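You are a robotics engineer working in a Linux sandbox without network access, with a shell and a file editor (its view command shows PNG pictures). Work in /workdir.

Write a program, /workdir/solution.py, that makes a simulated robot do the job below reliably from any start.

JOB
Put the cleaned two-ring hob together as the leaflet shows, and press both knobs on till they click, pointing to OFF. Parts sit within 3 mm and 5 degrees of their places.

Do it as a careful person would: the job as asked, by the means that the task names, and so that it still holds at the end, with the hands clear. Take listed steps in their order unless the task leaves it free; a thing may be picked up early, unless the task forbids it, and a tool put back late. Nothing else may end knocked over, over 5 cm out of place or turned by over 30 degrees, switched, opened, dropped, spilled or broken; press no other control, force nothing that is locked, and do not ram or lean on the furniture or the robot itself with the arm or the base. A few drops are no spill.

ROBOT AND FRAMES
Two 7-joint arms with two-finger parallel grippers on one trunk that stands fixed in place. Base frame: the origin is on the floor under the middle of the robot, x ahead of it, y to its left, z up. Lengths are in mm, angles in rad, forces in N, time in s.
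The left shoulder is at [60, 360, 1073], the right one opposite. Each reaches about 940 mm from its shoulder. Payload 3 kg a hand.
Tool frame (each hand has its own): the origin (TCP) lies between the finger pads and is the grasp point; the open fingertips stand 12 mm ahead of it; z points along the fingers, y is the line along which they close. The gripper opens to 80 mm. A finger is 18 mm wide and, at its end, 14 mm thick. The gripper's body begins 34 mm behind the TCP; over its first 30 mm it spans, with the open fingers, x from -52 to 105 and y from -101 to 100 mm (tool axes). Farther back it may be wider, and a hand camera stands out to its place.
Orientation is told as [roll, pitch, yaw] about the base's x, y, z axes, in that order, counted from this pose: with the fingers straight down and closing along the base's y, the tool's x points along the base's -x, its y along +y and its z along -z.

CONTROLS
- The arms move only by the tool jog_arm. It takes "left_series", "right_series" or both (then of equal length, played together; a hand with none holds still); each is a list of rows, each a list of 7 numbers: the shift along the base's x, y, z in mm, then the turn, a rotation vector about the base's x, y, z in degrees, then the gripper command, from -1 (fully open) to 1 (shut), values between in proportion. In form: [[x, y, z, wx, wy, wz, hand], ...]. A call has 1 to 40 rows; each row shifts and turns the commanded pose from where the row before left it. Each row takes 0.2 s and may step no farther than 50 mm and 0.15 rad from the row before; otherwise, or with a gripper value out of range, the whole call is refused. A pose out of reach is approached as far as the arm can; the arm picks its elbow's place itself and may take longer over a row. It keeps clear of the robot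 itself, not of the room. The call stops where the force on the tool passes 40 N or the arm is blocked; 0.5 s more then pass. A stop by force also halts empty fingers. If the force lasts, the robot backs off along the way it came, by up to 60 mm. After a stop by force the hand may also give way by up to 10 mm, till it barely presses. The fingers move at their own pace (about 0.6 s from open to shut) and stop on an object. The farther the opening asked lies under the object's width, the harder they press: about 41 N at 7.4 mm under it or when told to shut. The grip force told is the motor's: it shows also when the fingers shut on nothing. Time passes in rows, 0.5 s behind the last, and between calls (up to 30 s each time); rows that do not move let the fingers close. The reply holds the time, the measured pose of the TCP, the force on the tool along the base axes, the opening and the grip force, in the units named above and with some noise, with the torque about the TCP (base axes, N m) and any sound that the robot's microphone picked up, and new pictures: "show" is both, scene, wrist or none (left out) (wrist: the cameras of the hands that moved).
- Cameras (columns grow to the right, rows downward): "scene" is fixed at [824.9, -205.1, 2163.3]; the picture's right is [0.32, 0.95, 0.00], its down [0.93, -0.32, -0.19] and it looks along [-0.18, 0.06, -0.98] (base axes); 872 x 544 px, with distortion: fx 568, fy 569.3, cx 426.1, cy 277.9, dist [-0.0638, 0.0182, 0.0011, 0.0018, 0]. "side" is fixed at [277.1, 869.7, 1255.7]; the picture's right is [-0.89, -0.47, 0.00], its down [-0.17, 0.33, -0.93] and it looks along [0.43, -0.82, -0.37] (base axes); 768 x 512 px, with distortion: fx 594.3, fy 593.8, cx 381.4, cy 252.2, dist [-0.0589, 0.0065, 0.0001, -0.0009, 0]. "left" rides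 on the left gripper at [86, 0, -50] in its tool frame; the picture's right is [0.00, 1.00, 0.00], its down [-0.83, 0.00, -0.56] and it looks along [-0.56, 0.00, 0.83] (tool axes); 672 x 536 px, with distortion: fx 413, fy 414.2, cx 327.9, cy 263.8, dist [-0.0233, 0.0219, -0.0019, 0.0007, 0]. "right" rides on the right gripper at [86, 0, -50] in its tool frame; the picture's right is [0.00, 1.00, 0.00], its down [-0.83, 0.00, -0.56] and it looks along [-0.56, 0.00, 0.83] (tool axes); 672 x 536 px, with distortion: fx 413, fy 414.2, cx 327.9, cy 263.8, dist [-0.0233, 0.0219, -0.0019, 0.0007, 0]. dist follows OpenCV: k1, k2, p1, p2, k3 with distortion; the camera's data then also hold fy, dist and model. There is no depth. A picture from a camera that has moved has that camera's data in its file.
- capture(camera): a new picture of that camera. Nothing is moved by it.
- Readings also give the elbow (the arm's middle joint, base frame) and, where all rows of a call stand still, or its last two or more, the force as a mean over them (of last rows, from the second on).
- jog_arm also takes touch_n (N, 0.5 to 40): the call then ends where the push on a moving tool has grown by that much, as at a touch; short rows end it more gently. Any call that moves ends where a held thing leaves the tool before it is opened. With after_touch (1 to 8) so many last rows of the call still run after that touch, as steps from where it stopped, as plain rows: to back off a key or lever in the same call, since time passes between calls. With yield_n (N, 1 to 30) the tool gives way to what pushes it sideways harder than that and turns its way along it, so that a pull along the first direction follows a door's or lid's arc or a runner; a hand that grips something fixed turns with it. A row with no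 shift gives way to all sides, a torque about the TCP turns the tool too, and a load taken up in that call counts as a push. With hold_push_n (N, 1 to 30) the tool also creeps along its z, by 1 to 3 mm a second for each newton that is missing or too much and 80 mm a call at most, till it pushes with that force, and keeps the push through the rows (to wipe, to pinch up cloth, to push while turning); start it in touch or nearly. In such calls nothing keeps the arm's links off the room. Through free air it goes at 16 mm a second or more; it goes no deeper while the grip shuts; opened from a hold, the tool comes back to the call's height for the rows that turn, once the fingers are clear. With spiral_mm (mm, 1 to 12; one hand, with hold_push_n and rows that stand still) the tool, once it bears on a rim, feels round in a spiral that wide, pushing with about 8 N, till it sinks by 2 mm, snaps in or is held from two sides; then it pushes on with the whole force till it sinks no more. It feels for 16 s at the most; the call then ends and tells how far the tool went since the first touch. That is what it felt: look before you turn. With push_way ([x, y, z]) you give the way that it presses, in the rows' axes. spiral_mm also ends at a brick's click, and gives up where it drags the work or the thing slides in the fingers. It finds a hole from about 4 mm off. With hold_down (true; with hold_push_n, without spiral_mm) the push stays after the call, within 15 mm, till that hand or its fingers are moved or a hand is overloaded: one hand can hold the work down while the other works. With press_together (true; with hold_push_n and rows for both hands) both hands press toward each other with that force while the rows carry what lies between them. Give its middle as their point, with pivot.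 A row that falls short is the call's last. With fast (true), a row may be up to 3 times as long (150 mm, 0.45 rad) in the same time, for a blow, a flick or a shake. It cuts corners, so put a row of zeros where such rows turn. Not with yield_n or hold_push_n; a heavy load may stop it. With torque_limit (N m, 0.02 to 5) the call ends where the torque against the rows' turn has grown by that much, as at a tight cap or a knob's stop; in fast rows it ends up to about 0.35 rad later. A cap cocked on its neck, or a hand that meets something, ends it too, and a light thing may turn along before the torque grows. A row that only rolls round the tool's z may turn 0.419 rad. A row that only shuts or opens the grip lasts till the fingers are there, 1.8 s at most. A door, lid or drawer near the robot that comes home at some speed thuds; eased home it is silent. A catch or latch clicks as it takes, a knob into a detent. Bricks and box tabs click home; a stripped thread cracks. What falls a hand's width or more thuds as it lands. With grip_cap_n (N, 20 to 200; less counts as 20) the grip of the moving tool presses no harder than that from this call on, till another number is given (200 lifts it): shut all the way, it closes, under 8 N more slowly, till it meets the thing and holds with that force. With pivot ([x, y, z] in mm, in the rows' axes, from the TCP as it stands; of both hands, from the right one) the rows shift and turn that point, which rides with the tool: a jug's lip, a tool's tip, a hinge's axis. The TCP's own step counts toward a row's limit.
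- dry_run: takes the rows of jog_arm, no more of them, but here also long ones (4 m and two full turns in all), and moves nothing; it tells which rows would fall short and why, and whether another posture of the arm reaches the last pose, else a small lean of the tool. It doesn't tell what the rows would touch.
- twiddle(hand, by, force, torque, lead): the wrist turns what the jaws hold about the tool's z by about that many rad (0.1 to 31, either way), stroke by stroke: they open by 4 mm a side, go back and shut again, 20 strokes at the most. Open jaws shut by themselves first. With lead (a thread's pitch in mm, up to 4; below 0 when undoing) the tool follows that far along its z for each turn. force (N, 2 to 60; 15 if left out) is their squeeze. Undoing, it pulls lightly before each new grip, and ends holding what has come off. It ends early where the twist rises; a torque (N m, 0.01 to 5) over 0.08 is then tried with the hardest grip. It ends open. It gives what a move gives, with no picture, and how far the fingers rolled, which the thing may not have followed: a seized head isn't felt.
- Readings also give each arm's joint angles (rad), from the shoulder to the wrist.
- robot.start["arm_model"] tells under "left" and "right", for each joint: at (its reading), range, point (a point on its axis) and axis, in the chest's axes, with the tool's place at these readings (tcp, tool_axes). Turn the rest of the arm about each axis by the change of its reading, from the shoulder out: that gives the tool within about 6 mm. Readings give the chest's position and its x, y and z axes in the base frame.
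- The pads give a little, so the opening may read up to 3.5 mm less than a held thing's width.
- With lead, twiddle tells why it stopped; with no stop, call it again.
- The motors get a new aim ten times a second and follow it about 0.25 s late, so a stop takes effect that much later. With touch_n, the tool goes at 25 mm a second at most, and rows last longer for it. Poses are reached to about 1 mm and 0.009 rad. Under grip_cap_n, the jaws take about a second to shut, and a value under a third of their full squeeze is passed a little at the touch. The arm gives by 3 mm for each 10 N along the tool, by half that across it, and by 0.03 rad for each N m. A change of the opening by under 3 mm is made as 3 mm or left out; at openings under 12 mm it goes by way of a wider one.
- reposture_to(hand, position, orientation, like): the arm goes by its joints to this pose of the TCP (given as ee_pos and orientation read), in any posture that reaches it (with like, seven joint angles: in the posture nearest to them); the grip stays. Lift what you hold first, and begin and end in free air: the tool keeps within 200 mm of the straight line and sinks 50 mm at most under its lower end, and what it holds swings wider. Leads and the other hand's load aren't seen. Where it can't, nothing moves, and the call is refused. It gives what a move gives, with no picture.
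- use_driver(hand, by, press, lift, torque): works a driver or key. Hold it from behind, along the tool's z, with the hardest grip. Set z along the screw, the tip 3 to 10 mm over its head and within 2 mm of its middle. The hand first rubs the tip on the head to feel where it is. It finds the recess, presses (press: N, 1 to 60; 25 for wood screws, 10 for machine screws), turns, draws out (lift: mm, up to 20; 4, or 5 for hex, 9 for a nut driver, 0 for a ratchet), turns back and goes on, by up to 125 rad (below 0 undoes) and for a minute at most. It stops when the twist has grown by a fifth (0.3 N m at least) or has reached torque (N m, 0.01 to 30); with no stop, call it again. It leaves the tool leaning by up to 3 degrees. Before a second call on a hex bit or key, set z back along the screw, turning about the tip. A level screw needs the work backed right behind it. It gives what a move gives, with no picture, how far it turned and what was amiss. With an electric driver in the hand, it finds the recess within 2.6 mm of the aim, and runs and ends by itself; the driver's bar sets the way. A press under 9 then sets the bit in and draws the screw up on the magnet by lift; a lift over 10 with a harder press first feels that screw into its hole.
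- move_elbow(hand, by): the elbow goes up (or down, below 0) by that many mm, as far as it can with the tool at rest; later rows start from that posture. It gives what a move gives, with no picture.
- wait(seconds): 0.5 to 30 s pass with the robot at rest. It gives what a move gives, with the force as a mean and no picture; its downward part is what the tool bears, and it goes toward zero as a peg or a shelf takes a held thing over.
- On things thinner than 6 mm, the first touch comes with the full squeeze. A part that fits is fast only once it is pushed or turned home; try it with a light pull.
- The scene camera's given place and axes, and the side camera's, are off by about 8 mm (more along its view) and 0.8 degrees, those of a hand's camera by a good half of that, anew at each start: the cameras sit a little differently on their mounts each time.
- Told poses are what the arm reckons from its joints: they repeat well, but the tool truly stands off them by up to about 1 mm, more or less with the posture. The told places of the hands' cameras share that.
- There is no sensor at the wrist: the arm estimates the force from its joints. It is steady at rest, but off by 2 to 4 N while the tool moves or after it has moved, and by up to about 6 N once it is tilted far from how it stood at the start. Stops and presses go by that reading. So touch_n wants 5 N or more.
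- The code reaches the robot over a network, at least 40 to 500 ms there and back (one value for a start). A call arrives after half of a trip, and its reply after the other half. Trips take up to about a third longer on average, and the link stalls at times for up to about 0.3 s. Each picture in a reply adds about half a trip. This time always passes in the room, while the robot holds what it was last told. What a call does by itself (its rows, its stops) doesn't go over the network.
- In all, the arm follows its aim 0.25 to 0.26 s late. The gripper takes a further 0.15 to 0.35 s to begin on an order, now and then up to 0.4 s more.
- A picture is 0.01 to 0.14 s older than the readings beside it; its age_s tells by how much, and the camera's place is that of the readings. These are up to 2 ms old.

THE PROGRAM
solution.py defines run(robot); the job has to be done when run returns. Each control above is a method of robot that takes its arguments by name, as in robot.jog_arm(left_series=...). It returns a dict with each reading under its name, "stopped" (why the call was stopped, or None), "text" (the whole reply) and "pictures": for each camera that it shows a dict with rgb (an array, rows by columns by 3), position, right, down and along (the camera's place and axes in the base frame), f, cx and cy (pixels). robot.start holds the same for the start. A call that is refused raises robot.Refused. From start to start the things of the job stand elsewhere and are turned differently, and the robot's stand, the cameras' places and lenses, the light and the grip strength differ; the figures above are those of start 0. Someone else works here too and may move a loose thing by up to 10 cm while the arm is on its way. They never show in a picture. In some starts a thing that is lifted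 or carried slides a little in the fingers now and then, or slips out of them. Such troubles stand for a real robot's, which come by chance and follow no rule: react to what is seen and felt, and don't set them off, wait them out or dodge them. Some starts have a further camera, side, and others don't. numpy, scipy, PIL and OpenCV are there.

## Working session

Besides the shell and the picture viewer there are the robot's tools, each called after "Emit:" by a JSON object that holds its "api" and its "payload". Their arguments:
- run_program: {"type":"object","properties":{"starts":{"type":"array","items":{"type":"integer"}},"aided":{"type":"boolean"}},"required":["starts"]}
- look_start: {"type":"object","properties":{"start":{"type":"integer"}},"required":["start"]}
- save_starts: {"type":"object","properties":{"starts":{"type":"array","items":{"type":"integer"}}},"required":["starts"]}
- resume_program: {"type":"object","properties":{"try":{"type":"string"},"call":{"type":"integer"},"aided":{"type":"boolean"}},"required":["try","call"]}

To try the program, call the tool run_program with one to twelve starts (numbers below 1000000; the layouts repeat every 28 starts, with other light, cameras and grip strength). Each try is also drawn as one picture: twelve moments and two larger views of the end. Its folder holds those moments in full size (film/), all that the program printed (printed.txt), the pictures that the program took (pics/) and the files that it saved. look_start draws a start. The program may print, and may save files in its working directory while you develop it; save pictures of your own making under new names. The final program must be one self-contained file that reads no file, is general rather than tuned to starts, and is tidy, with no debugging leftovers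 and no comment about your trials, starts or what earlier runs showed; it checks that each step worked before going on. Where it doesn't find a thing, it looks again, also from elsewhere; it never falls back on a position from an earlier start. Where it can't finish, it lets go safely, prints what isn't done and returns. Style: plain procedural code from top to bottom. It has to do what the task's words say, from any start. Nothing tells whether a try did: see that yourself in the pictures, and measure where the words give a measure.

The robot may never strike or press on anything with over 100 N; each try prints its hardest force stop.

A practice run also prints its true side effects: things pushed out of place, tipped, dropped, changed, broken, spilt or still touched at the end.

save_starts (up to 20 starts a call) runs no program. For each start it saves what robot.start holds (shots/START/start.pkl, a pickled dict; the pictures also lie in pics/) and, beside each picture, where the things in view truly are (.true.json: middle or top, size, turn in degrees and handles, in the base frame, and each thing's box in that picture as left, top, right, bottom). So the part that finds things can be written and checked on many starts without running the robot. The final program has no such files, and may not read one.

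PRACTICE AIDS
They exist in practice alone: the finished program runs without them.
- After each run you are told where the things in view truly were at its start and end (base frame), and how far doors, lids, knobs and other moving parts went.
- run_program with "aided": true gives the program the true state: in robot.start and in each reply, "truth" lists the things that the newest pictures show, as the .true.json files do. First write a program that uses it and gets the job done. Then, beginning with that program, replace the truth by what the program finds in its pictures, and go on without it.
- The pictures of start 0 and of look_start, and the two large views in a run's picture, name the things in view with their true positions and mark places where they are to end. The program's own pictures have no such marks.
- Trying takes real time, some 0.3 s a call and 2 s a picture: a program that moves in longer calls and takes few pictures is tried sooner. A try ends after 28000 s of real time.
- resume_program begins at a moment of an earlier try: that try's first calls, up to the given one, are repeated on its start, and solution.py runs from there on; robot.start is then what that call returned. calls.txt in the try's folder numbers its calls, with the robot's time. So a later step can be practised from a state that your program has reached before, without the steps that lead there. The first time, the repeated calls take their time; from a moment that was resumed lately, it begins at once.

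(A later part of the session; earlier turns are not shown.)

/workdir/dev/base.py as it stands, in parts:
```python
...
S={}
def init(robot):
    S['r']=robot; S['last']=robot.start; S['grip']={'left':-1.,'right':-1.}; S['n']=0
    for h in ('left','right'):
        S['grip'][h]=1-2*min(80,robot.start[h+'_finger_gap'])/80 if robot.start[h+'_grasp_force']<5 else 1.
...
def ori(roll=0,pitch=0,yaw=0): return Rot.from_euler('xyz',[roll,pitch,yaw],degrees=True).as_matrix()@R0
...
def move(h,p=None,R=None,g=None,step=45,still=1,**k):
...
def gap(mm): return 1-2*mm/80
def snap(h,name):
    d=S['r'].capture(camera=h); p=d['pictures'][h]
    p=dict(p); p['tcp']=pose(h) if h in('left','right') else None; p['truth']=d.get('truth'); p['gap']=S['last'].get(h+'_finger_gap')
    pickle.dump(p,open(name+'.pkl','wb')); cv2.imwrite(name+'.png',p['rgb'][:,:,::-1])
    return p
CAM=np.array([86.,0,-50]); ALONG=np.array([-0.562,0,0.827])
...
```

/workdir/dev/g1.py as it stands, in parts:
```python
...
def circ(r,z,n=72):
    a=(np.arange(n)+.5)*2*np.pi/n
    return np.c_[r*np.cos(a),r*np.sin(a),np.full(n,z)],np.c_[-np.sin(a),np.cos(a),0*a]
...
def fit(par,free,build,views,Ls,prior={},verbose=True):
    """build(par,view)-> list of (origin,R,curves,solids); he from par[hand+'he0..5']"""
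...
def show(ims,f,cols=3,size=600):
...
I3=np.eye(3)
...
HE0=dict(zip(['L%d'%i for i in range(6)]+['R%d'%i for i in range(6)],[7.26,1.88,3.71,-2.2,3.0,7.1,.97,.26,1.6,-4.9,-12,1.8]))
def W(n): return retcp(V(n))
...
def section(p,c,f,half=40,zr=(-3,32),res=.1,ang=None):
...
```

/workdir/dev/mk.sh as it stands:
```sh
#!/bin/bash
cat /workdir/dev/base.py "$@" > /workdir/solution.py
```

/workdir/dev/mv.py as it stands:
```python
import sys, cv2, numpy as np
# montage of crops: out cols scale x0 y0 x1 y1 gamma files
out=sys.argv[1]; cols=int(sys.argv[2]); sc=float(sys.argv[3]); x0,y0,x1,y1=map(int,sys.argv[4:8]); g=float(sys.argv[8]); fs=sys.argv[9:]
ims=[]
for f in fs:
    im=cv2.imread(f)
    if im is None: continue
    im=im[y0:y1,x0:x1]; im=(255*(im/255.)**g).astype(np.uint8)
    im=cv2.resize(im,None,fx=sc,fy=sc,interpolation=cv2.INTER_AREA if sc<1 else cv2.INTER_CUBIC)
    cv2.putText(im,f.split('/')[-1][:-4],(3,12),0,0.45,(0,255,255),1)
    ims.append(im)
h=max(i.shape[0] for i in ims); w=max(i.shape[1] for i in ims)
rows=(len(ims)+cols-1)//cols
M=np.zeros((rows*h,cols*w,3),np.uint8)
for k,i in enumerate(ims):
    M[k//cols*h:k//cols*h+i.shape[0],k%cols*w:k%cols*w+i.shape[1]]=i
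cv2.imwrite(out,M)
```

View /tmp/a.png

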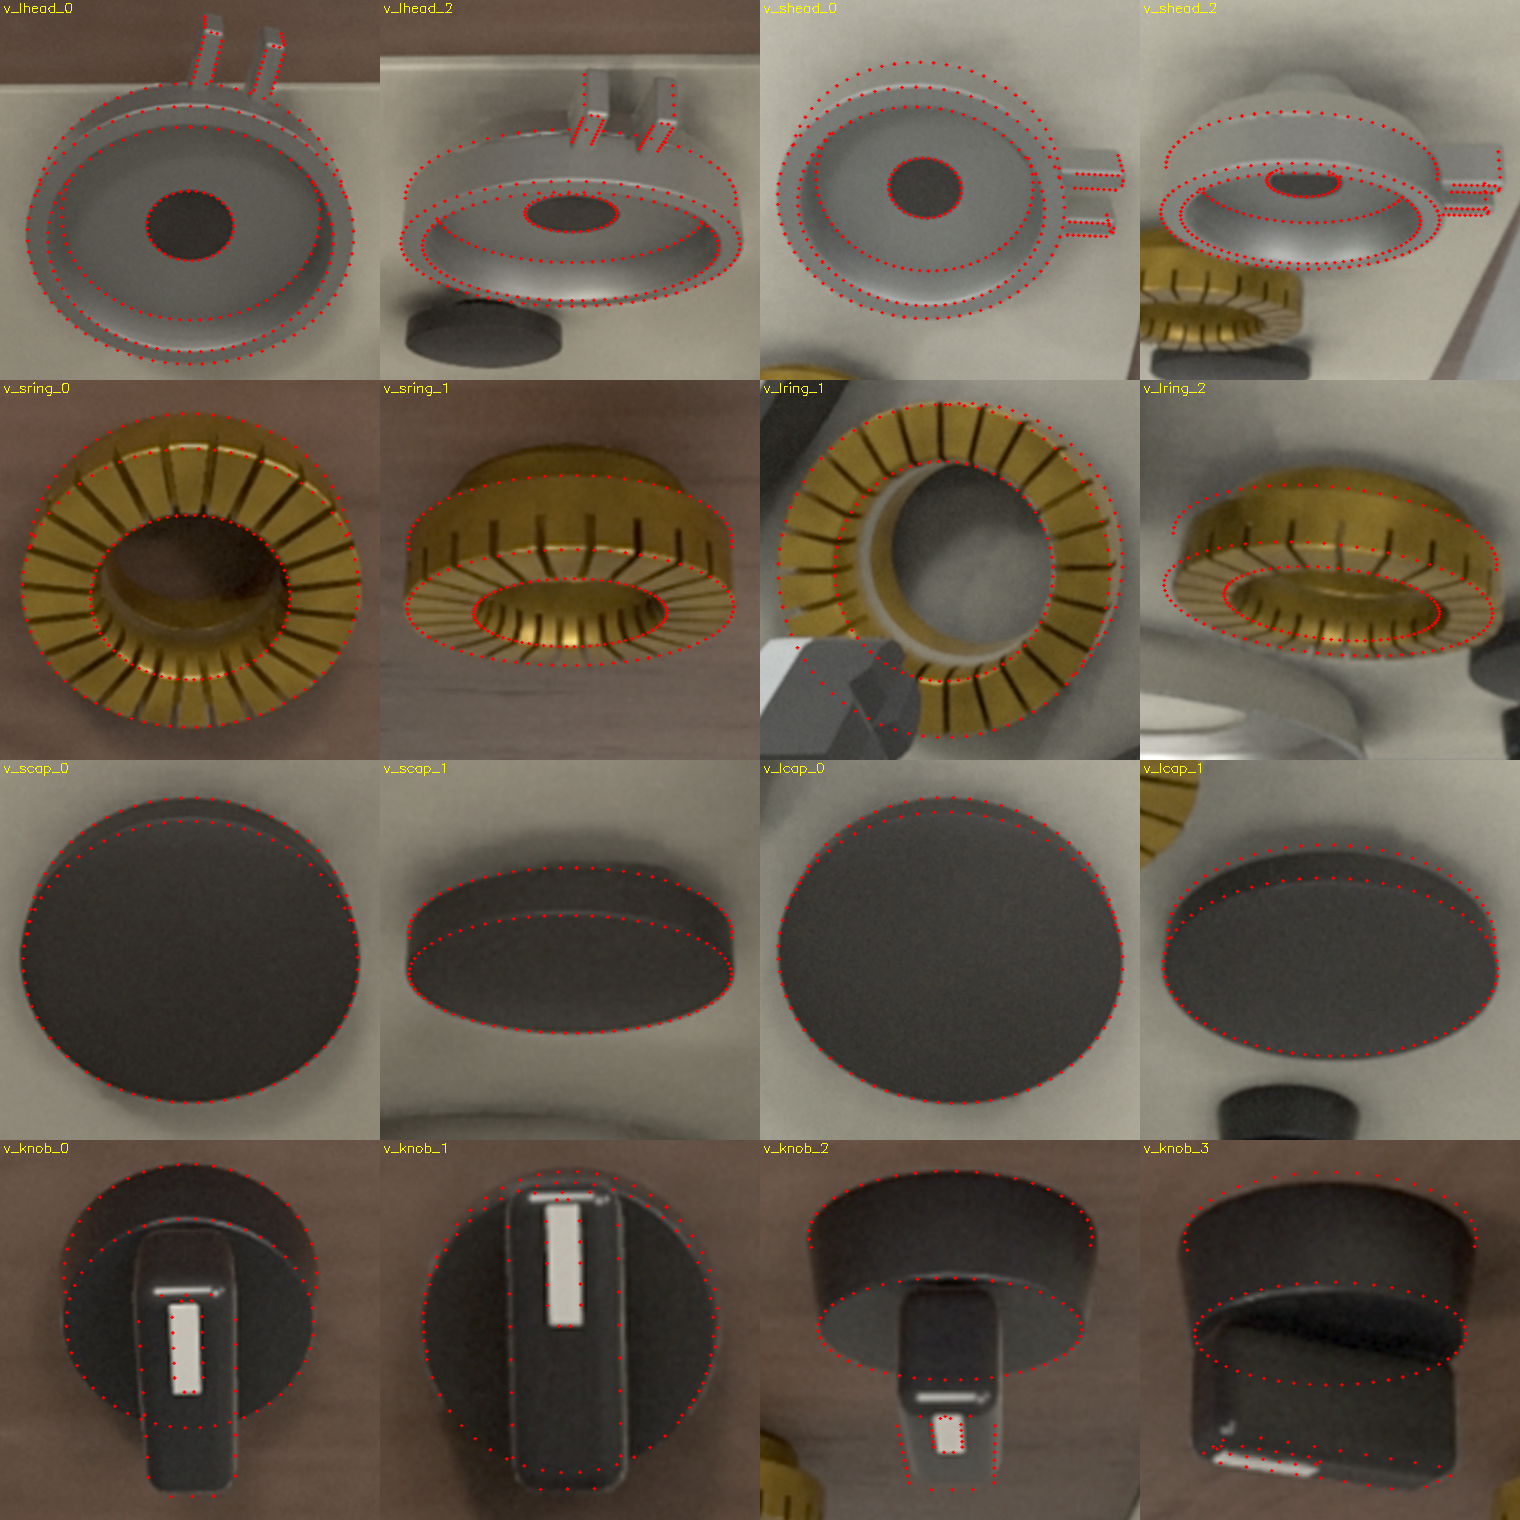

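View /tmp/b.png

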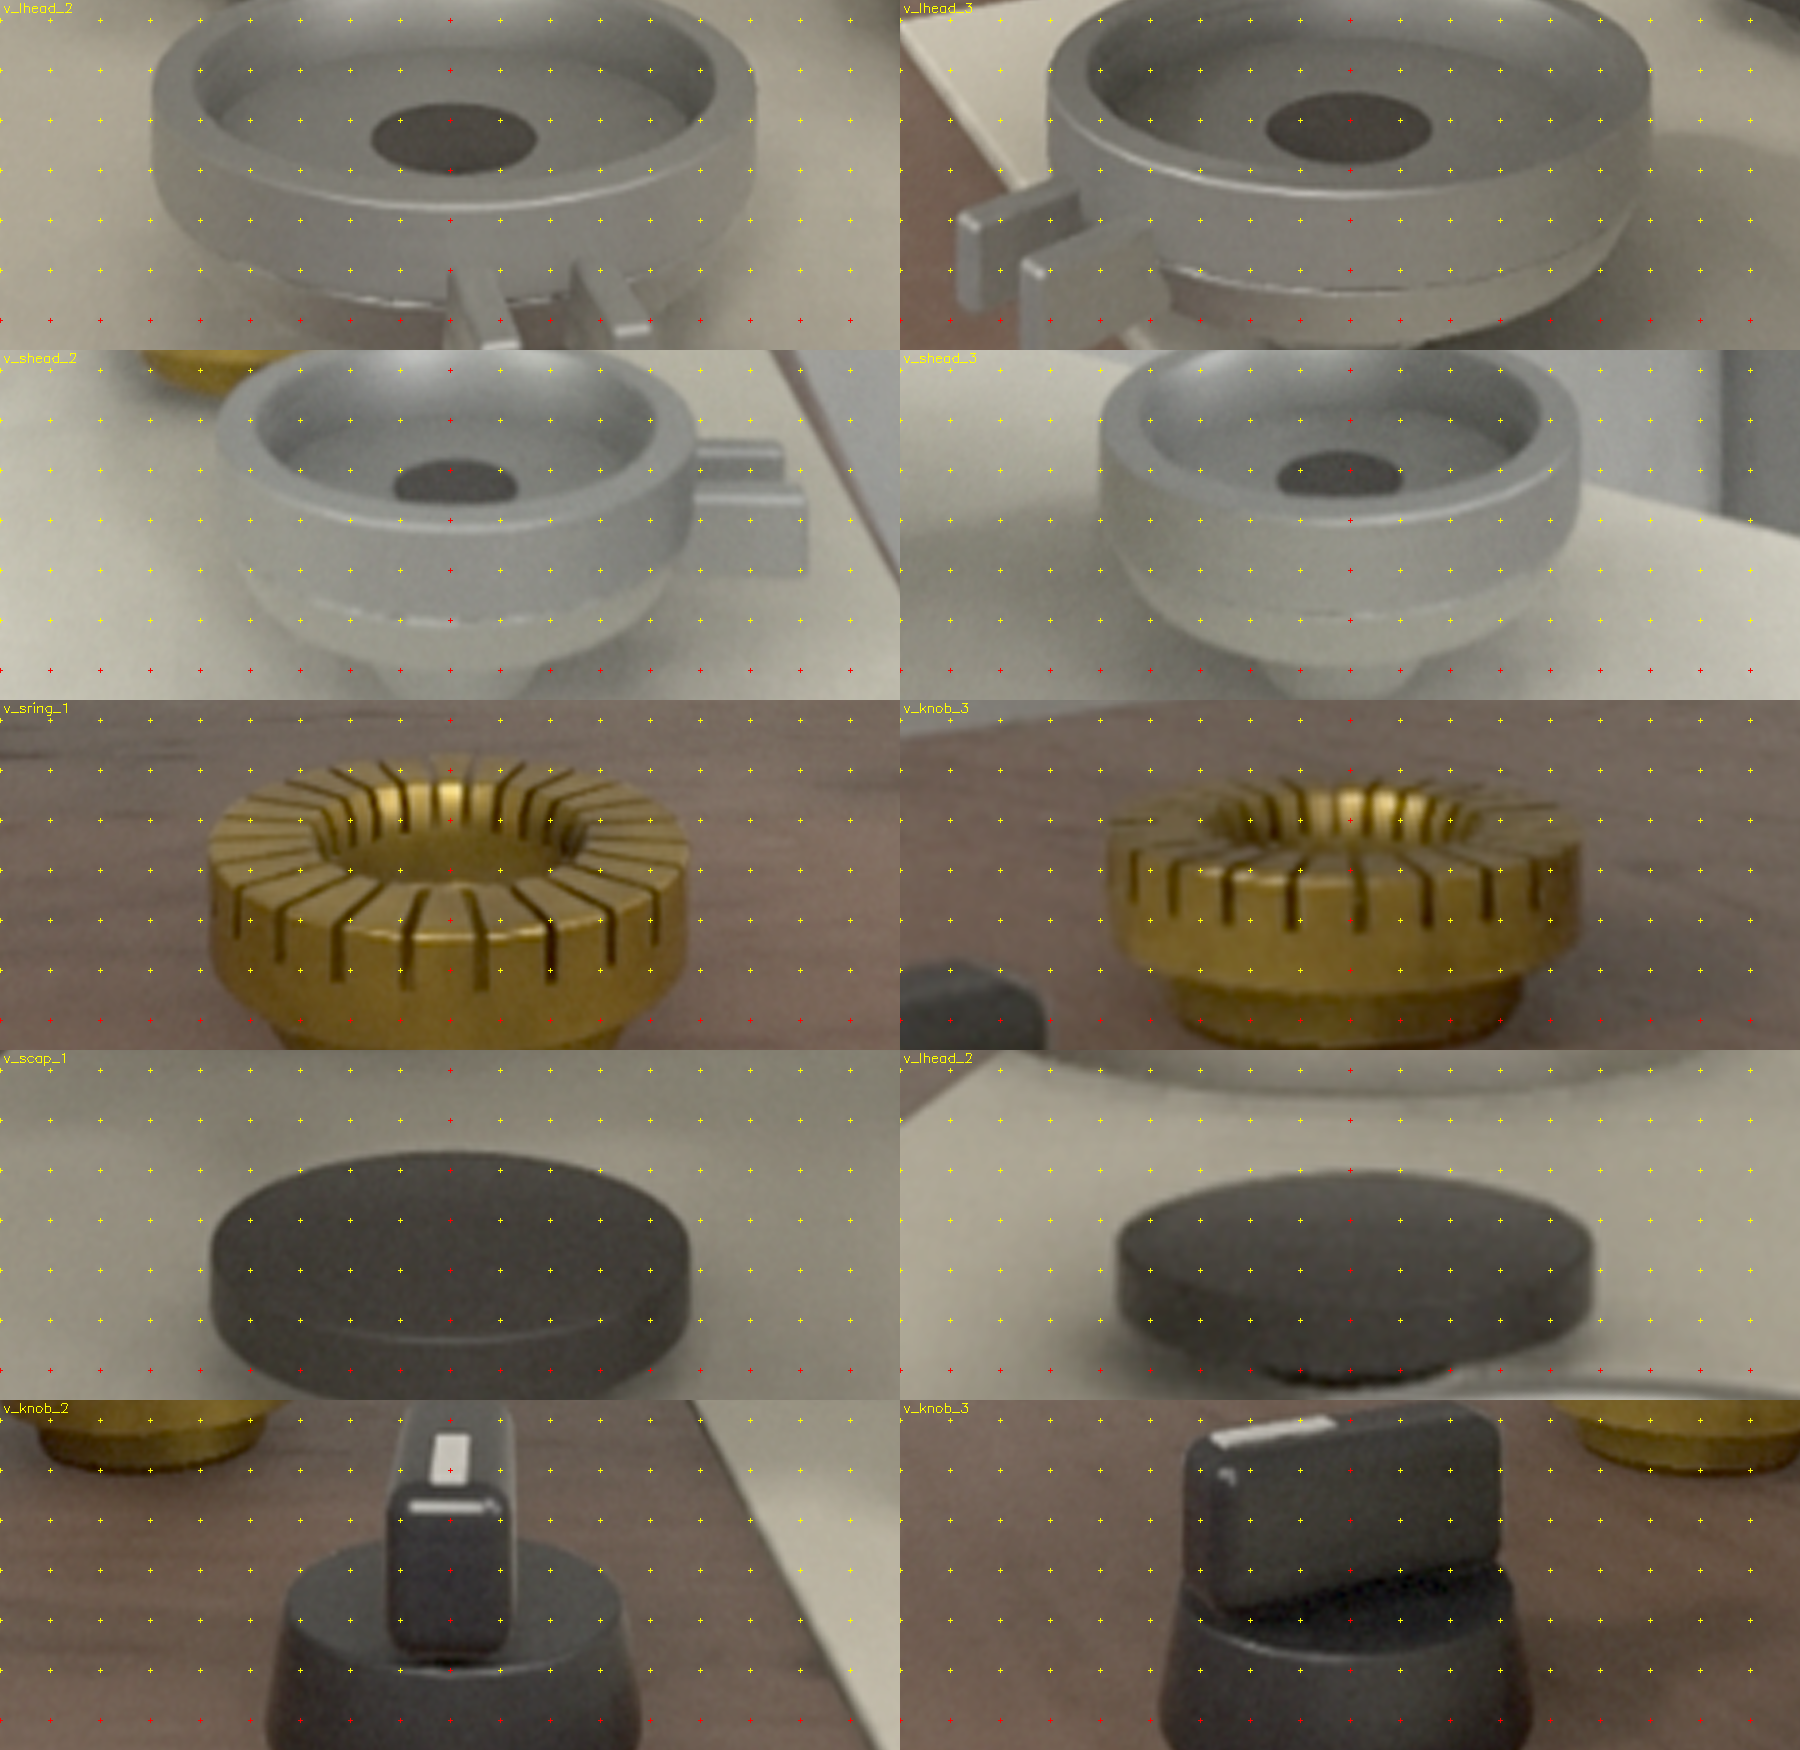

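```bash
cd /workdir; cat > /tmp/t.py <<'E'
import sys; sys.path.insert(0,'/workdir/dev')
from g1 import *
def pan(q,k):
    Ro,Ri,Rf,Rh=q[k+'Ro'],q[k+'Ri'],q[k+'Rf'],q[k+'Rh']
    return (np.array([q[k+'x'],q[k+'y'],q[k+'z']]),I3,[circ(Ro,18),circ(Ri,18),circ(Rf,q['zf']),circ(Rh,q['zf'])],[(0,q['zf'],Rh,Rh,Rf,Rf),(q['zf'],18,Rf,Ri,Rf+2,Ro)])
par=dict(lx=841,ly=253,lz=823,sx=831,sy=-505,sz=822.3,lRo=81,lRi=78.5,lRf=71,lRh=40.5,sRo=69,sRi=66.5,sRf=59,sRh=34.5,zf=2,**HE0)
views=[W(n) for n in['lpan_0','lpan_1','lsup_0','span_0','span_1','ssup_0']]
par,ims=fit(par,[k for k in par if k not in HE0 and k not in('lz','sz')],lambda q,p:[pan(q,'s' if p['hand']=='R' else 'l')],views,[5,3,2,2])
o=[section(W('lsup_3'),[841,253,823],0,100,(-25,40),.2),section(W('lhead_2'),[831,-505,822.3],0,100,(-25,40),.2)]
def wok(q): return (np.array([q['x'],q['y'],q['z']]),I3,[circ(q['Ro'],24),circ(q['Ri'],24),circ(q['Rb'],0),circ(q['Rc'],0)],[(0,24,q['Rc'],q['Ri'],q['Rb'],q['Ro'])])
par=dict(x=877,y=-696,z=822.3,Ro=63,Ri=60,Rb=63,Rc=60,**HE0)
views=[W(n) for n in['wok_0','wok_1','scap_1']]
par,ims2=fit(par,[k for k in par if k not in HE0],lambda q,p:[wok(q)],views,[3,2,2])
def sup(q,k): return (np.array([q[k+'x'],q[k+'y'],q[k+'z']]),I3,[circ(q[k+'Ro'],q['h']),circ(q[k+'Ri'],q['h']),circ(q[k+'Ro'],0),circ(q[k+'Ri'],0)],[(0,q['h'],q[k+'Ri'],q[k+'Ri'],q[k+'Ro'],q[k+'Ro'])])
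par=dict(lx=644,ly=258,lz=823,sx=644,sy=-500,sz=822.3,lRo=87,lRi=82.5,sRo=75,sRi=70.5,h=18,**HE0)
views=[W(n) for n in['lsup_0','lsup_1','lsup_2','lsup_3','ssup_0','ssup_1','ssup_2']]
par,ims3=fit(par,[k for k in par if k not in HE0],lambda q,p:[sup(q,'s' if p['hand']=='R' else 'l')],views,[5,3,2,2])
o+=[section(views[3],[par['lx'],par['ly'],par['lz']],0,100,(-10,90),.2,np.radians(42)),section(views[6],[par['sx'],par['sy'],par['sz']],0,100,(-10,90),.2,np.radians(45))]
cv2.imwrite('/tmp/b.png',np.vstack([np.hstack(o[i:i+2]) for i in range(0,len(o),2)]))
show([ims[0],ims[1],ims[4],ims2[1],ims3[0],ims3[6]],'/tmp/a.png',3,560)
E
python3 /tmp/t.py
```

```text
med 0.412 lx=841.35 ly=253.22 sx=830.77 sy=-505.41 lRo=81.30 lRi=78.17 lRf=71.09 lRh=39.52 sRo=68.83 sRi=66.22 sRf=58.23 sRh=35.09 zf=2.38
med 0.406 x=877.00 y=-696.60 z=821.62 Ro=61.98 Ri=60.19 Rb=63.07 Rc=59.84
med 0.385 lx=644.94 ly=257.78 lz=824.88 sx=643.99 sy=-500.68 sz=823.22 lRo=86.51 lRi=83.55 sRo=74.60 sRi=71.57 h=18.80
```

View /tmp/a.png

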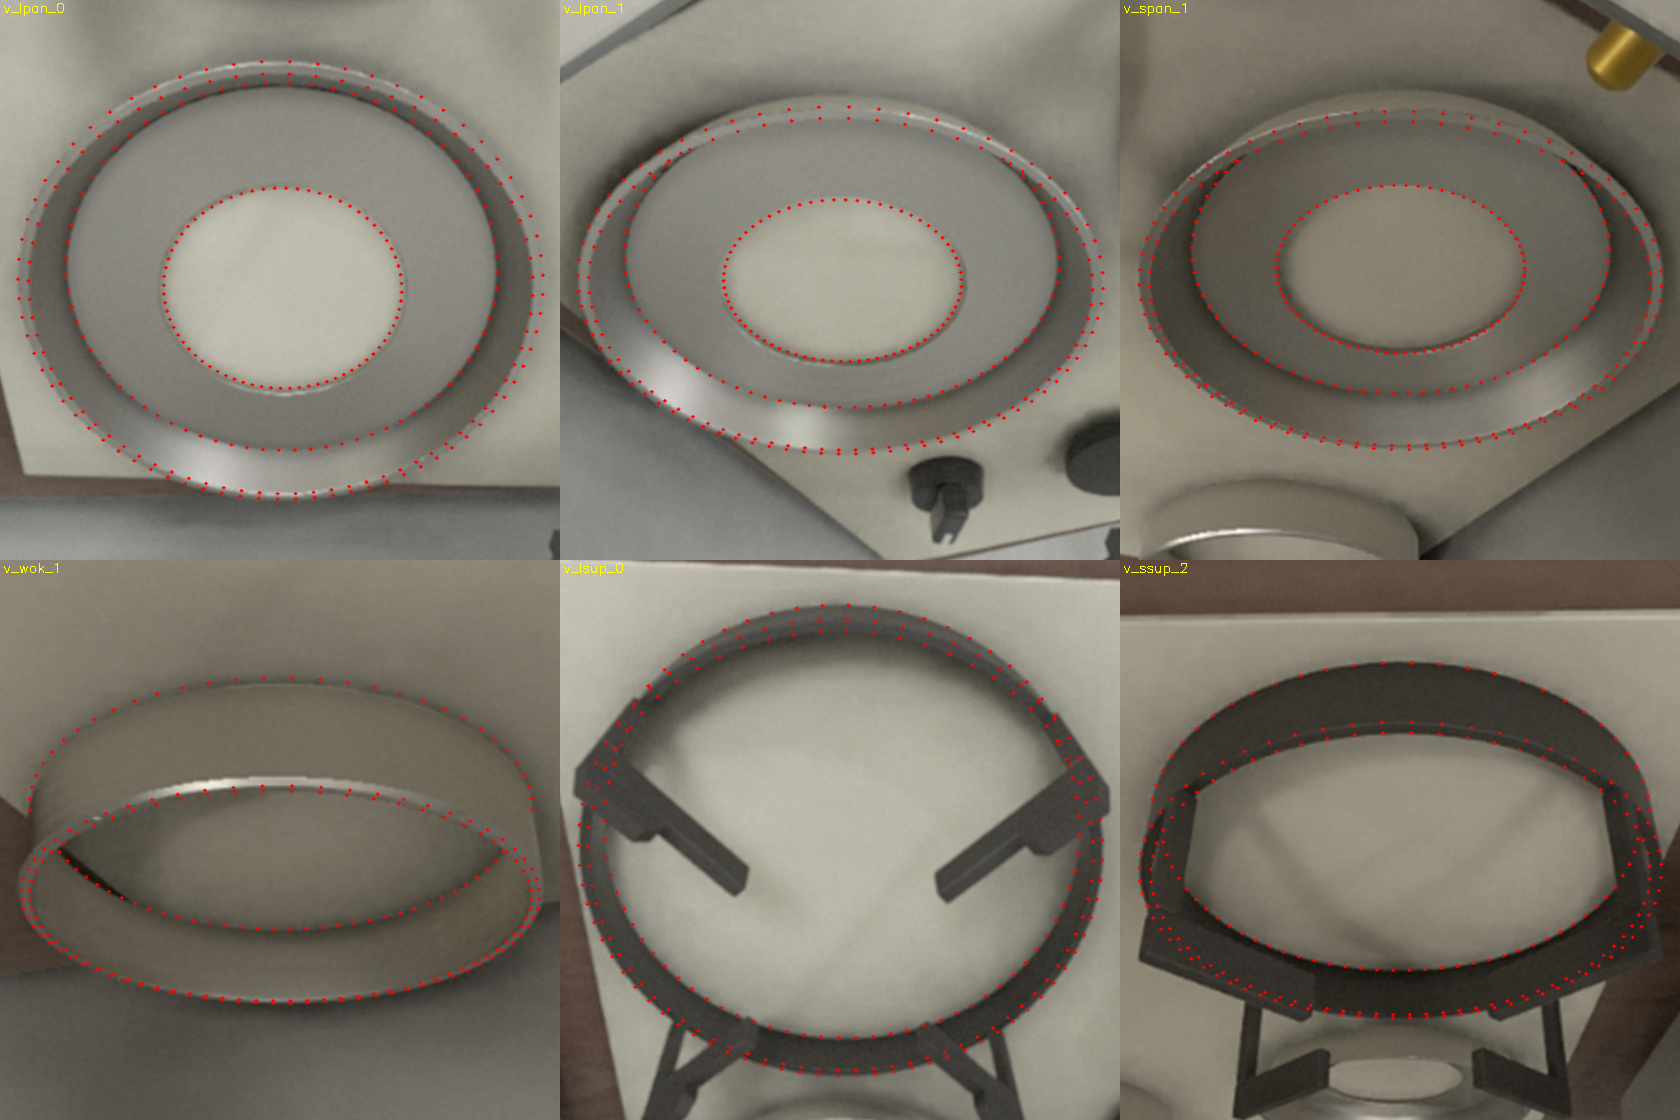

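View /tmp/b.png

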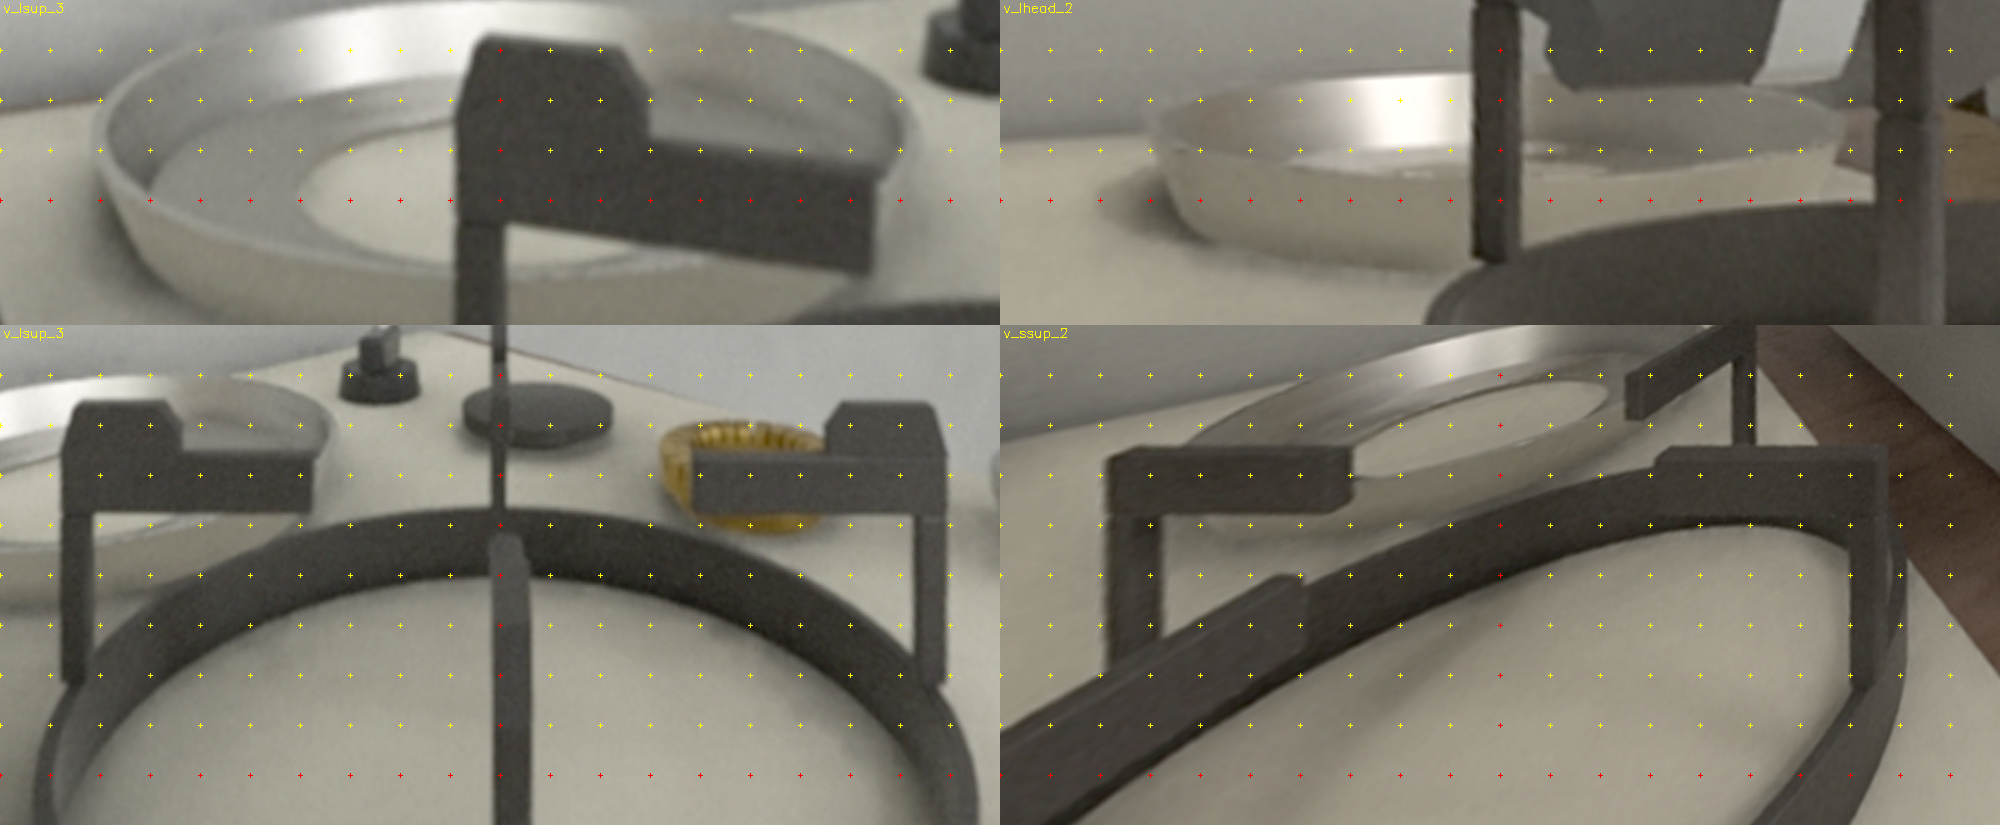

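```bash
cd /workdir; cat >> dev/base.py <<'E'
def log(*a):
    with open('log.txt','a') as f: print(*a,file=f)
def rd(h,tag=''):
    d=S['last']; log(tag,h,'t',d['time'],d[h+'_ee_pos'],np.round(np.degrees(d[h+'_orientation']),1),'F',d[h+'_wrist_force'],'T',d[h+'_ft_torque'],'gap',d[h+'_finger_gap'],d[h+'_grasp_force'],'|',d['stopped'] or '',[l for l in d['text'].split('\n') if 'sound' in l or 'hear' in l])
def tr(h,name,tag):
    p=snap(h,tag)
    for t in p['truth']:
        if t['name']==name: log('   truth',tag,t['centre'],'yaw',t['yaw'],'tilt',t['tilt'],t['foot_top_z'])
E
cat > dev/e4.py <<'E'
def run(robot):
    init(robot)
    move('left',[480,380,1200])
    h='right'
    c=np.array([831,-455,823.])
    for k,(d,roll) in enumerate([(12,0),(7,0),(12,14)]):
        R=ori(roll,0,0)
        tip=c+[0,-(67.5-d*0.27),18-d]
        p=tip-R[:,2]*12
        move(h,[p[0]-40,p[1],960],R,gap(34)); move(h,p+[0,0,30]); move(h,p,step=10,touch_n=10); rd(h,f'at{k}')
        move(h,g=1,still=5); rd(h,'shut'); tr(h,'small drip pan',f'pan{k}_a')
        move(h,p+[0,0,70],step=15,still=3); rd(h,'up'); tr(h,'small drip pan',f'pan{k}_b')
        if k==0: log(S['last']['text'])
        move(h,p+[0,0,2],step=10,still=2); rd(h,'down'); tr(h,'small drip pan',f'pan{k}_c')
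        move(h,g=gap(30),still=4); move(h,p+[-30,0,110]); tr(h,'small drip pan',f'pan{k}_d')
        c=np.array([t for t in snap(h,'x')['truth'] if t['name']=='small drip pan'][0]['centre'])-[0,0,9]
    h='left'
    c=np.array([654,300,823.])
    for k,(r,z) in enumerate([(50,64),(76,66)]):
        a=np.radians(135); R=ori(0,0,-45)
        p=c+[r*np.cos(a),r*np.sin(a),z]
        move(h,p+[0,0,60],R,gap(30)); move(h,p,step=10,touch_n=10); rd(h,f'at{k}')
        move(h,g=1,still=5); rd(h,'shut'); tr(h,'large pan support',f'sup{k}_a')
        move(h,p+[0,0,70],step=15,still=3); rd(h,'up'); tr(h,'large pan support',f'sup{k}_b')
        move(h,p+[0,0,120],step=45,still=0);move(h,p+[0,0,70],step=45,still=10); rd(h,'shake'); tr(h,'large pan support',f'sup{k}_b2')
        move(h,p+[0,0,1],step=10,still=2); rd(h,'down'); tr(h,'large pan support',f'sup{k}_c')
        move(h,g=gap(30),still=4); move(h,p+[-30,0,110]); tr(h,'large pan support',f'sup{k}_d')
        c=np.array([t for t in snap(h,'x')['truth'] if t['name']=='large pan support'][0]['centre'])-[0,0,38]
E
dev/mk.sh dev/e4.py
```

```text
(no output)
```

Emit:
{"api": "run_program", "payload": {"starts": [2], "aided": true}}

```text
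start 2: the program ran to its end; ended at 116 s after 70 calls; force stops 0; side effects: none; picture: runs/006_start2/film.png
truly, at the start (base frame, mm): large drip pan middle [851.0, 305.0, 832.0], turned -90.0 degrees; large burner head middle [597.0, -598.0, 836.0], turned -50.0 degrees; large flame ring middle [691.0, 455.0, 832.0], turned -90.0 degrees; large burner cap middle [789.0, 500.0, 830.0], turned -172.0 degrees; large pan support middle [654.0, 300.0, 861.0], turned -90.0 degrees; small drip pan middle [831.0, -455.0, 832.0], turned -90.0 degrees; small burner head middle [585.0, 471.0, 836.0], turned -49.0 degrees; small flame ring middle [691.0, -580.0, 832.0], turned -90.0 degrees; small burner cap middle [726.0, -655.0, 830.0], turned -90.0 degrees; small pan support middle [644.0, -450.0, 856.0], turned -90.0 degrees; wok ring middle [873.0, -624.0, 835.0], turned 53.0 degrees; two-ring hob knob middle [901.0, 492.0, 837.0], turned -72.0 degrees; two-ring hob knob middle [608.0, -741.0, 834.0], turned 84.0 degrees; leaflet middle [898.0, -80.0, 1090.0], turned -90.0 degrees; two-ring hob middle [701.0, -90.0, 875.0], turned -90.0 degrees
truly, at the end (base frame, mm): large drip pan middle [851.0, 305.0, 832.0], turned -90.0 degrees; large burner head middle [597.0, -598.0, 836.0], turned -50.0 degrees; large flame ring middle [691.0, 455.0, 832.0], turned -90.0 degrees; large burner cap middle [789.0, 500.0, 830.0], turned -172.0 degrees; large pan support middle [655.0, 300.0, 861.0], turned -90.0 degrees; small drip pan middle [831.0, -455.0, 832.0], turned -90.0 degrees; small burner head middle [585.0, 471.0, 836.0], turned -49.0 degrees; small flame ring middle [691.0, -580.0, 832.0], turned -90.0 degrees; small burner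 cap middle [726.0, -655.0, 830.0], turned -90.0 degrees; small pan support middle [644.0, -450.0, 856.0], turned -90.0 degrees; wok ring middle [873.0, -623.0, 835.0], turned 53.0 degrees; two-ring hob knob middle [901.0, 492.0, 837.0], turned -72.0 degrees; two-ring hob knob middle [608.0, -741.0, 834.0], turned 84.0 degrees; drying mat middle [750.0, -534.0, 821.0], turned -90.0 degrees; drying mat middle [750.0, 370.0, 821.0], turned -90.0 degrees; top right dish cupboard drawer middle [671.0, -385.0, 647.0], slid to 0.0 (shut 0.0, open 308.0)
truly, parts that move: top right dish cupboard drawer slides from 0 (shut) to 308 (open) mm: 0 at the start, 0 to 0 on the way, 0 at the end
```

```bash
cd /workdir; D=$(ls -d runs/* | tail -1); grep -v "^left\|^chest\|^right_" $D/log.txt; cd $D; python3 ../../dev/mv.py /tmp/a.png 4 0.65 0 0 672 536 0.7 pan0_[ab].png pan1_b.png pan2_b.png sup0_[ab].png sup1_[ab].png
```

```text
at0 right t 9.0 [831.0, -518.8, 841.7] [0.  0.2 0.1] F [0.2, -1.4, -0.9] T [0.25, -0.06, 0.02] gap 34.0 0.0 |  []
shut right t 11.5 [831.3, -518.7, 843.9] [0.7 0.1 0.2] F [0.1, -1.8, 2.9] T [0.61, -0.03, 0.03] gap 5.2 36.1 |  []
   truth pan0_a [831.0, -454.0, 833.0] yaw -90.0 tilt 1 [823.0, 843.0]
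up right t 14.6 [830.6, -520.0, 909.0] [0.  0.2 0.1] F [-0.1, -1.8, -1.5] T [0.16, 0.07, 0.13] gap 1.2 36.1 |  []
   truth pan0_b [830.0, -462.0, 872.0] yaw -90.0 tilt 24 [835.0, 909.0]
time: 14.6
right joints allow a turn about the tool's z of: [2.443, -3.665]
down right t 17.8 [832.1, -519.7, 845.0] [0.7 0.1 0.2] F [0.4, -0.9, 2.9] T [0.49, 0.03, 0.14] gap 4.8 36.0 |  []
   truth pan0_c [832.0, -454.0, 833.0] yaw -90.0 tilt 1 [823.0, 844.0]
   truth pan0_d [831.0, -454.0, 832.0] yaw -90.0 tilt 0 [823.0, 841.0]
at1 right t 28.9 [831.4, -519.4, 846.2] [-0.3  0.2 -0.3] F [0.2, -2.0, 0.0] T [0.37, -0.13, 0.06] gap 33.8 0.0 |  []
shut right t 31.6 [831.4, -519.5, 847.1] [ 0.1  0.1 -0.3] F [0.4, -2.5, 1.3] T [0.66, -0.06, 0.09] gap 3.3 35.8 |  []
   truth pan1_a [831.0, -453.0, 832.0] yaw -90.0 tilt 0 [823.0, 841.0]
up right t 34.7 [831.0, -519.3, 915.4] [-0.3  0.1 -0.3] F [-0.2, -1.7, -1.4] T [0.24, 0.01, 0.21] gap 0.9 35.9 |  []
   truth pan1_b [831.0, -462.0, 872.0] yaw -90.0 tilt 25 [835.0, 910.0]
down right t 37.9 [830.6, -519.5, 849.5] [ 0.2  0.1 -0.4] F [-0.7, -3.8, 1.4] T [0.55, -0.13, 0.14] gap 3.0 36.1 |  []
   truth pan1_c [831.0, -453.0, 833.0] yaw -90.0 tilt 1 [823.0, 844.0]
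   truth pan1_d [831.0, -453.0, 832.0] yaw -90.0 tilt 0 [823.0, 841.0]
at2 right t 49.7 [830.6, -520.3, 841.5] [14.1 -0.2 -0.2] F [0.5, -2.0, 1.8] T [0.2, 0.01, 0.09] gap 33.9 0.1 |  []
shut right t 52.4 [830.4, -519.9, 841.8] [14.8 -0.2 -0.3] F [2.2, -1.5, 1.7] T [0.6, 0.12, 0.1] gap 2.5 36.2 |  []
   truth pan2_a [831.0, -453.0, 832.0] yaw -90.0 tilt 0 [823.0, 842.0]
up right t 55.5 [831.1, -520.5, 909.7] [14.  -0.2 -0.2] F [0.0, -1.9, -2.0] T [0.13, 0.03, -0.02] gap 1.3 36.2 |  []
   truth pan2_b [831.0, -456.0, 888.0] yaw -90.0 tilt 11 [866.0, 910.0]
down right t 58.8 [830.7, -521.3, 845.5] [14.9 -0.3 -0.2] F [1.2, 0.1, 4.1] T [0.48, 0.19, 0.1] gap 2.1 35.7 |  []
   truth pan2_c [831.0, -455.0, 834.0] yaw -90.0 tilt 2 [822.0, 846.0]
   truth pan2_d [831.0, -455.0, 832.0] yaw -90.0 tilt 0 [823.0, 841.0]
at0 left t 70.8 [618.2, 335.9, 887.6] [  0.2   0.1 -45. ] F [0.3, 2.8, 1.9] T [-0.2, -0.09, -0.08] gap 30.1 0.0 |  []
shut left t 73.3 [618.2, 335.9, 887.5] [  0.1   0.  -45. ] F [0.1, 2.7, 2.0] T [-0.39, -0.15, -0.17] gap 4.8 35.8 |  []
   truth sup0_a [654.0, 300.0, 861.0] yaw -90.0 tilt 0 [823.0, 899.0]
up left t 76.7 [619.2, 335.1, 956.3] [  0.2   0.  -45. ] F [-0.5, 0.1, -2.5] T [-0.08, 0.01, -0.02] gap 4.8 35.9 |  []
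   truth sup0_b [655.0, 300.0, 930.0] yaw -90.0 tilt 0 [892.0, 969.0]
shake left t 81.9 [618.8, 335.8, 956.7] [  0.2  -0.1 -45. ] F [-0.5, 0.4, -1.4] T [0.07, -0.01, -0.11] gap 4.8 36.1 |  []
   truth sup0_b2 [655.0, 300.0, 930.0] yaw -90.0 tilt 0 [892.0, 969.0]
down left t 85.2 [619.0, 334.9, 888.4] [  0.2  -0.1 -45. ] F [0.1, 1.9, -3.4] T [-0.12, 0.16, -0.08] gap 4.8 36.0 |  []
   truth sup0_c [655.0, 299.0, 862.0] yaw -90.0 tilt 0 [824.0, 900.0]
   truth sup0_d [655.0, 299.0, 861.0] yaw -90.0 tilt 0 [823.0, 899.0]
at1 left t 95.8 [601.6, 352.7, 889.2] [  0.   0. -45.] F [-0.4, 0.1, 0.4] T [0.06, -0.08, 0.06] gap 29.8 0.1 |  []
shut left t 98.5 [601.5, 352.6, 889.3] [  0.   0. -45.] F [-0.5, 0.8, 0.2] T [-0.04, -0.03, 0.08] gap 5.0 35.9 |  []
   truth sup1_a [655.0, 299.0, 861.0] yaw -90.0 tilt 0 [823.0, 899.0]
up left t 101.6 [601.9, 353.2, 958.3] [  0.    0.3 -45. ] F [-0.4, 1.3, -3.0] T [0.18, 0.16, -0.07] gap 5.0 35.9 |  []
   truth sup1_b [655.0, 300.0, 930.0] yaw -90.0 tilt 0 [892.0, 968.0]
shake left t 106.8 [601.5, 351.8, 959.0] [  0.   0. -45.] F [0.4, 2.9, -3.2] T [-0.08, 0.19, -0.09] gap 5.0 36.1 |  []
   truth sup1_b2 [655.0, 299.0, 930.0] yaw -90.0 tilt 0 [892.0, 969.0]
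down left t 110.1 [600.9, 353.2, 889.7] [  0.   0. -45.] F [-1.4, 1.0, -2.4] T [0.17, -0.08, 0.1] gap 5.0 36.2 |  []
   truth sup1_c [655.0, 300.0, 861.0] yaw -90.0 tilt 0 [823.0, 900.0]
   truth sup1_d [655.0, 300.0, 861.0] yaw -90.0 tilt 0 [823.0, 899.0]
```

View /tmp/a.png

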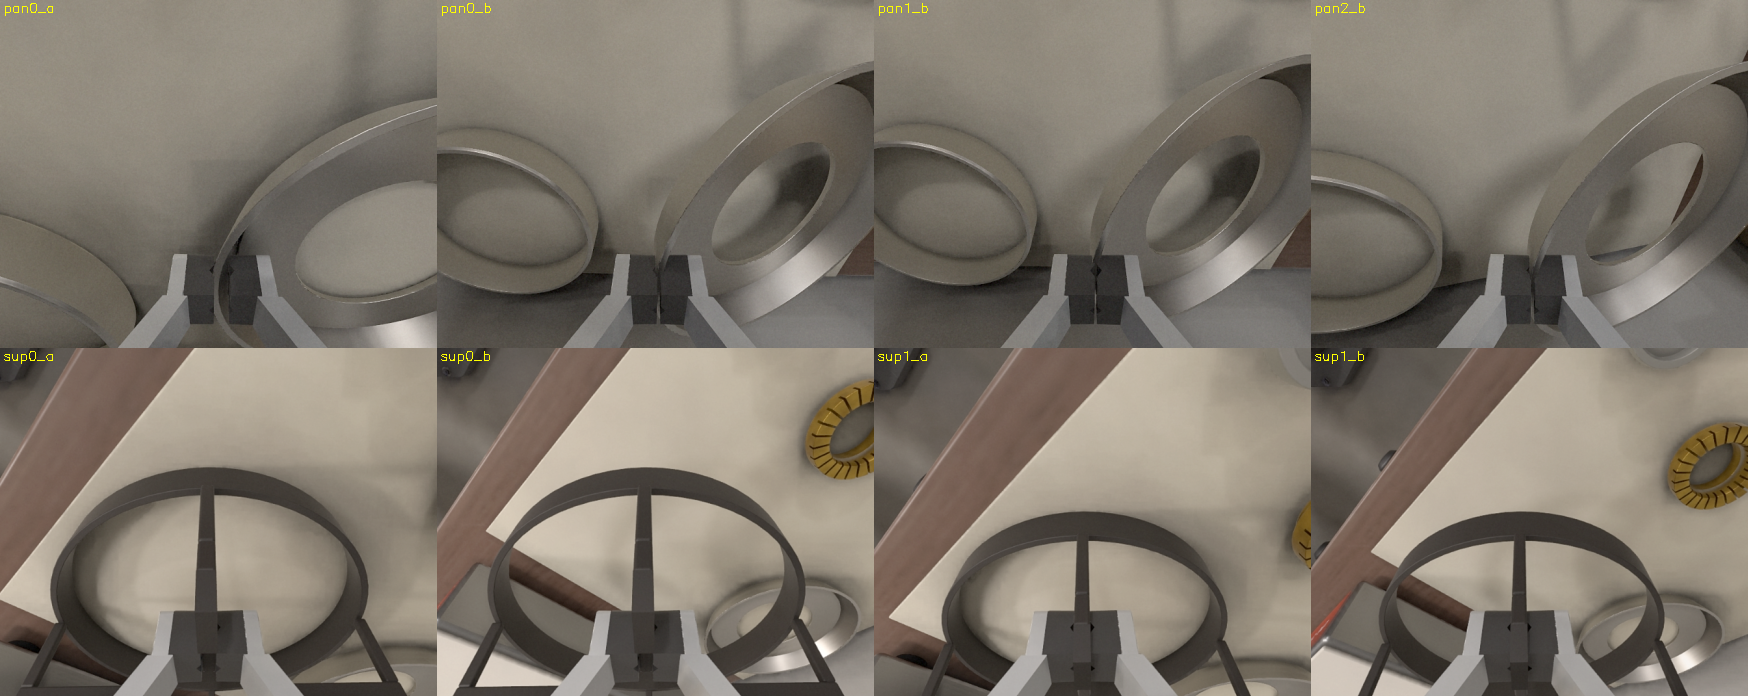

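```bash
cd /workdir; cat > dev/e5.py <<'E'
def keep(h,name):
    p=S['r'].capture(camera=h); q=dict(p['pictures'][h]); q['truth']=p.get('truth'); q['hand']=h
    q['reading']={k:v for k,v in S['last'].items() if k.startswith(h)}
    q['rgb']=cv2.imencode('.png',q['rgb'])[1]
    pickle.dump(q,open(f'{h}_{name}.pkl','wb'))
def run(robot):
    init(robot)
    T=robot.start['truth']
    hy=[t for t in T if t['name']=='two-ring hob'][0]['centre'][1]+10
    for h,s in(('left',1),('right',-1)):
        move(h,[520,s*170,1180],ori(0,8,0),still=2); keep(h,'hob')
    move('left',[480,430,1150],ori())
    for h,s,own,oth in(('right',-1,-135,130),('left',1,130,-135)):
        for i,(c,dist,yaw,g) in enumerate([([729,hy+own,905],145,0,80),([729,hy+own,905],145,70*s,40),([601,hy,900],140,-70*s,20),([729,hy+oth,905],145,-25*s,60)]):
            R=ori(0,0,yaw); p=np.array(c,float)-R@ALONG*dist-R@CAM
            if np.hypot(p[0]-60,p[1]-360*s)>792: p=np.array([640,hy,1020.])
            move(h,p,R,gap(g),still=5); rd(h,f'cal{i}'); keep(h,f'cal{i}')
        move(h,[600,hy,1050],g=-1,still=0)
        for i,dy in enumerate([390,590] if s>0 else [390,630]):
            move(h,[620,hy+s*dy,1090],ori(0,12,0),still=2); rd(h,f'sur{i}'); keep(h,f'sur{i}')
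        move(h,[480,s*430,1150],ori())
E
dev/mk.sh dev/e5.py
```

```text
(no output)
```

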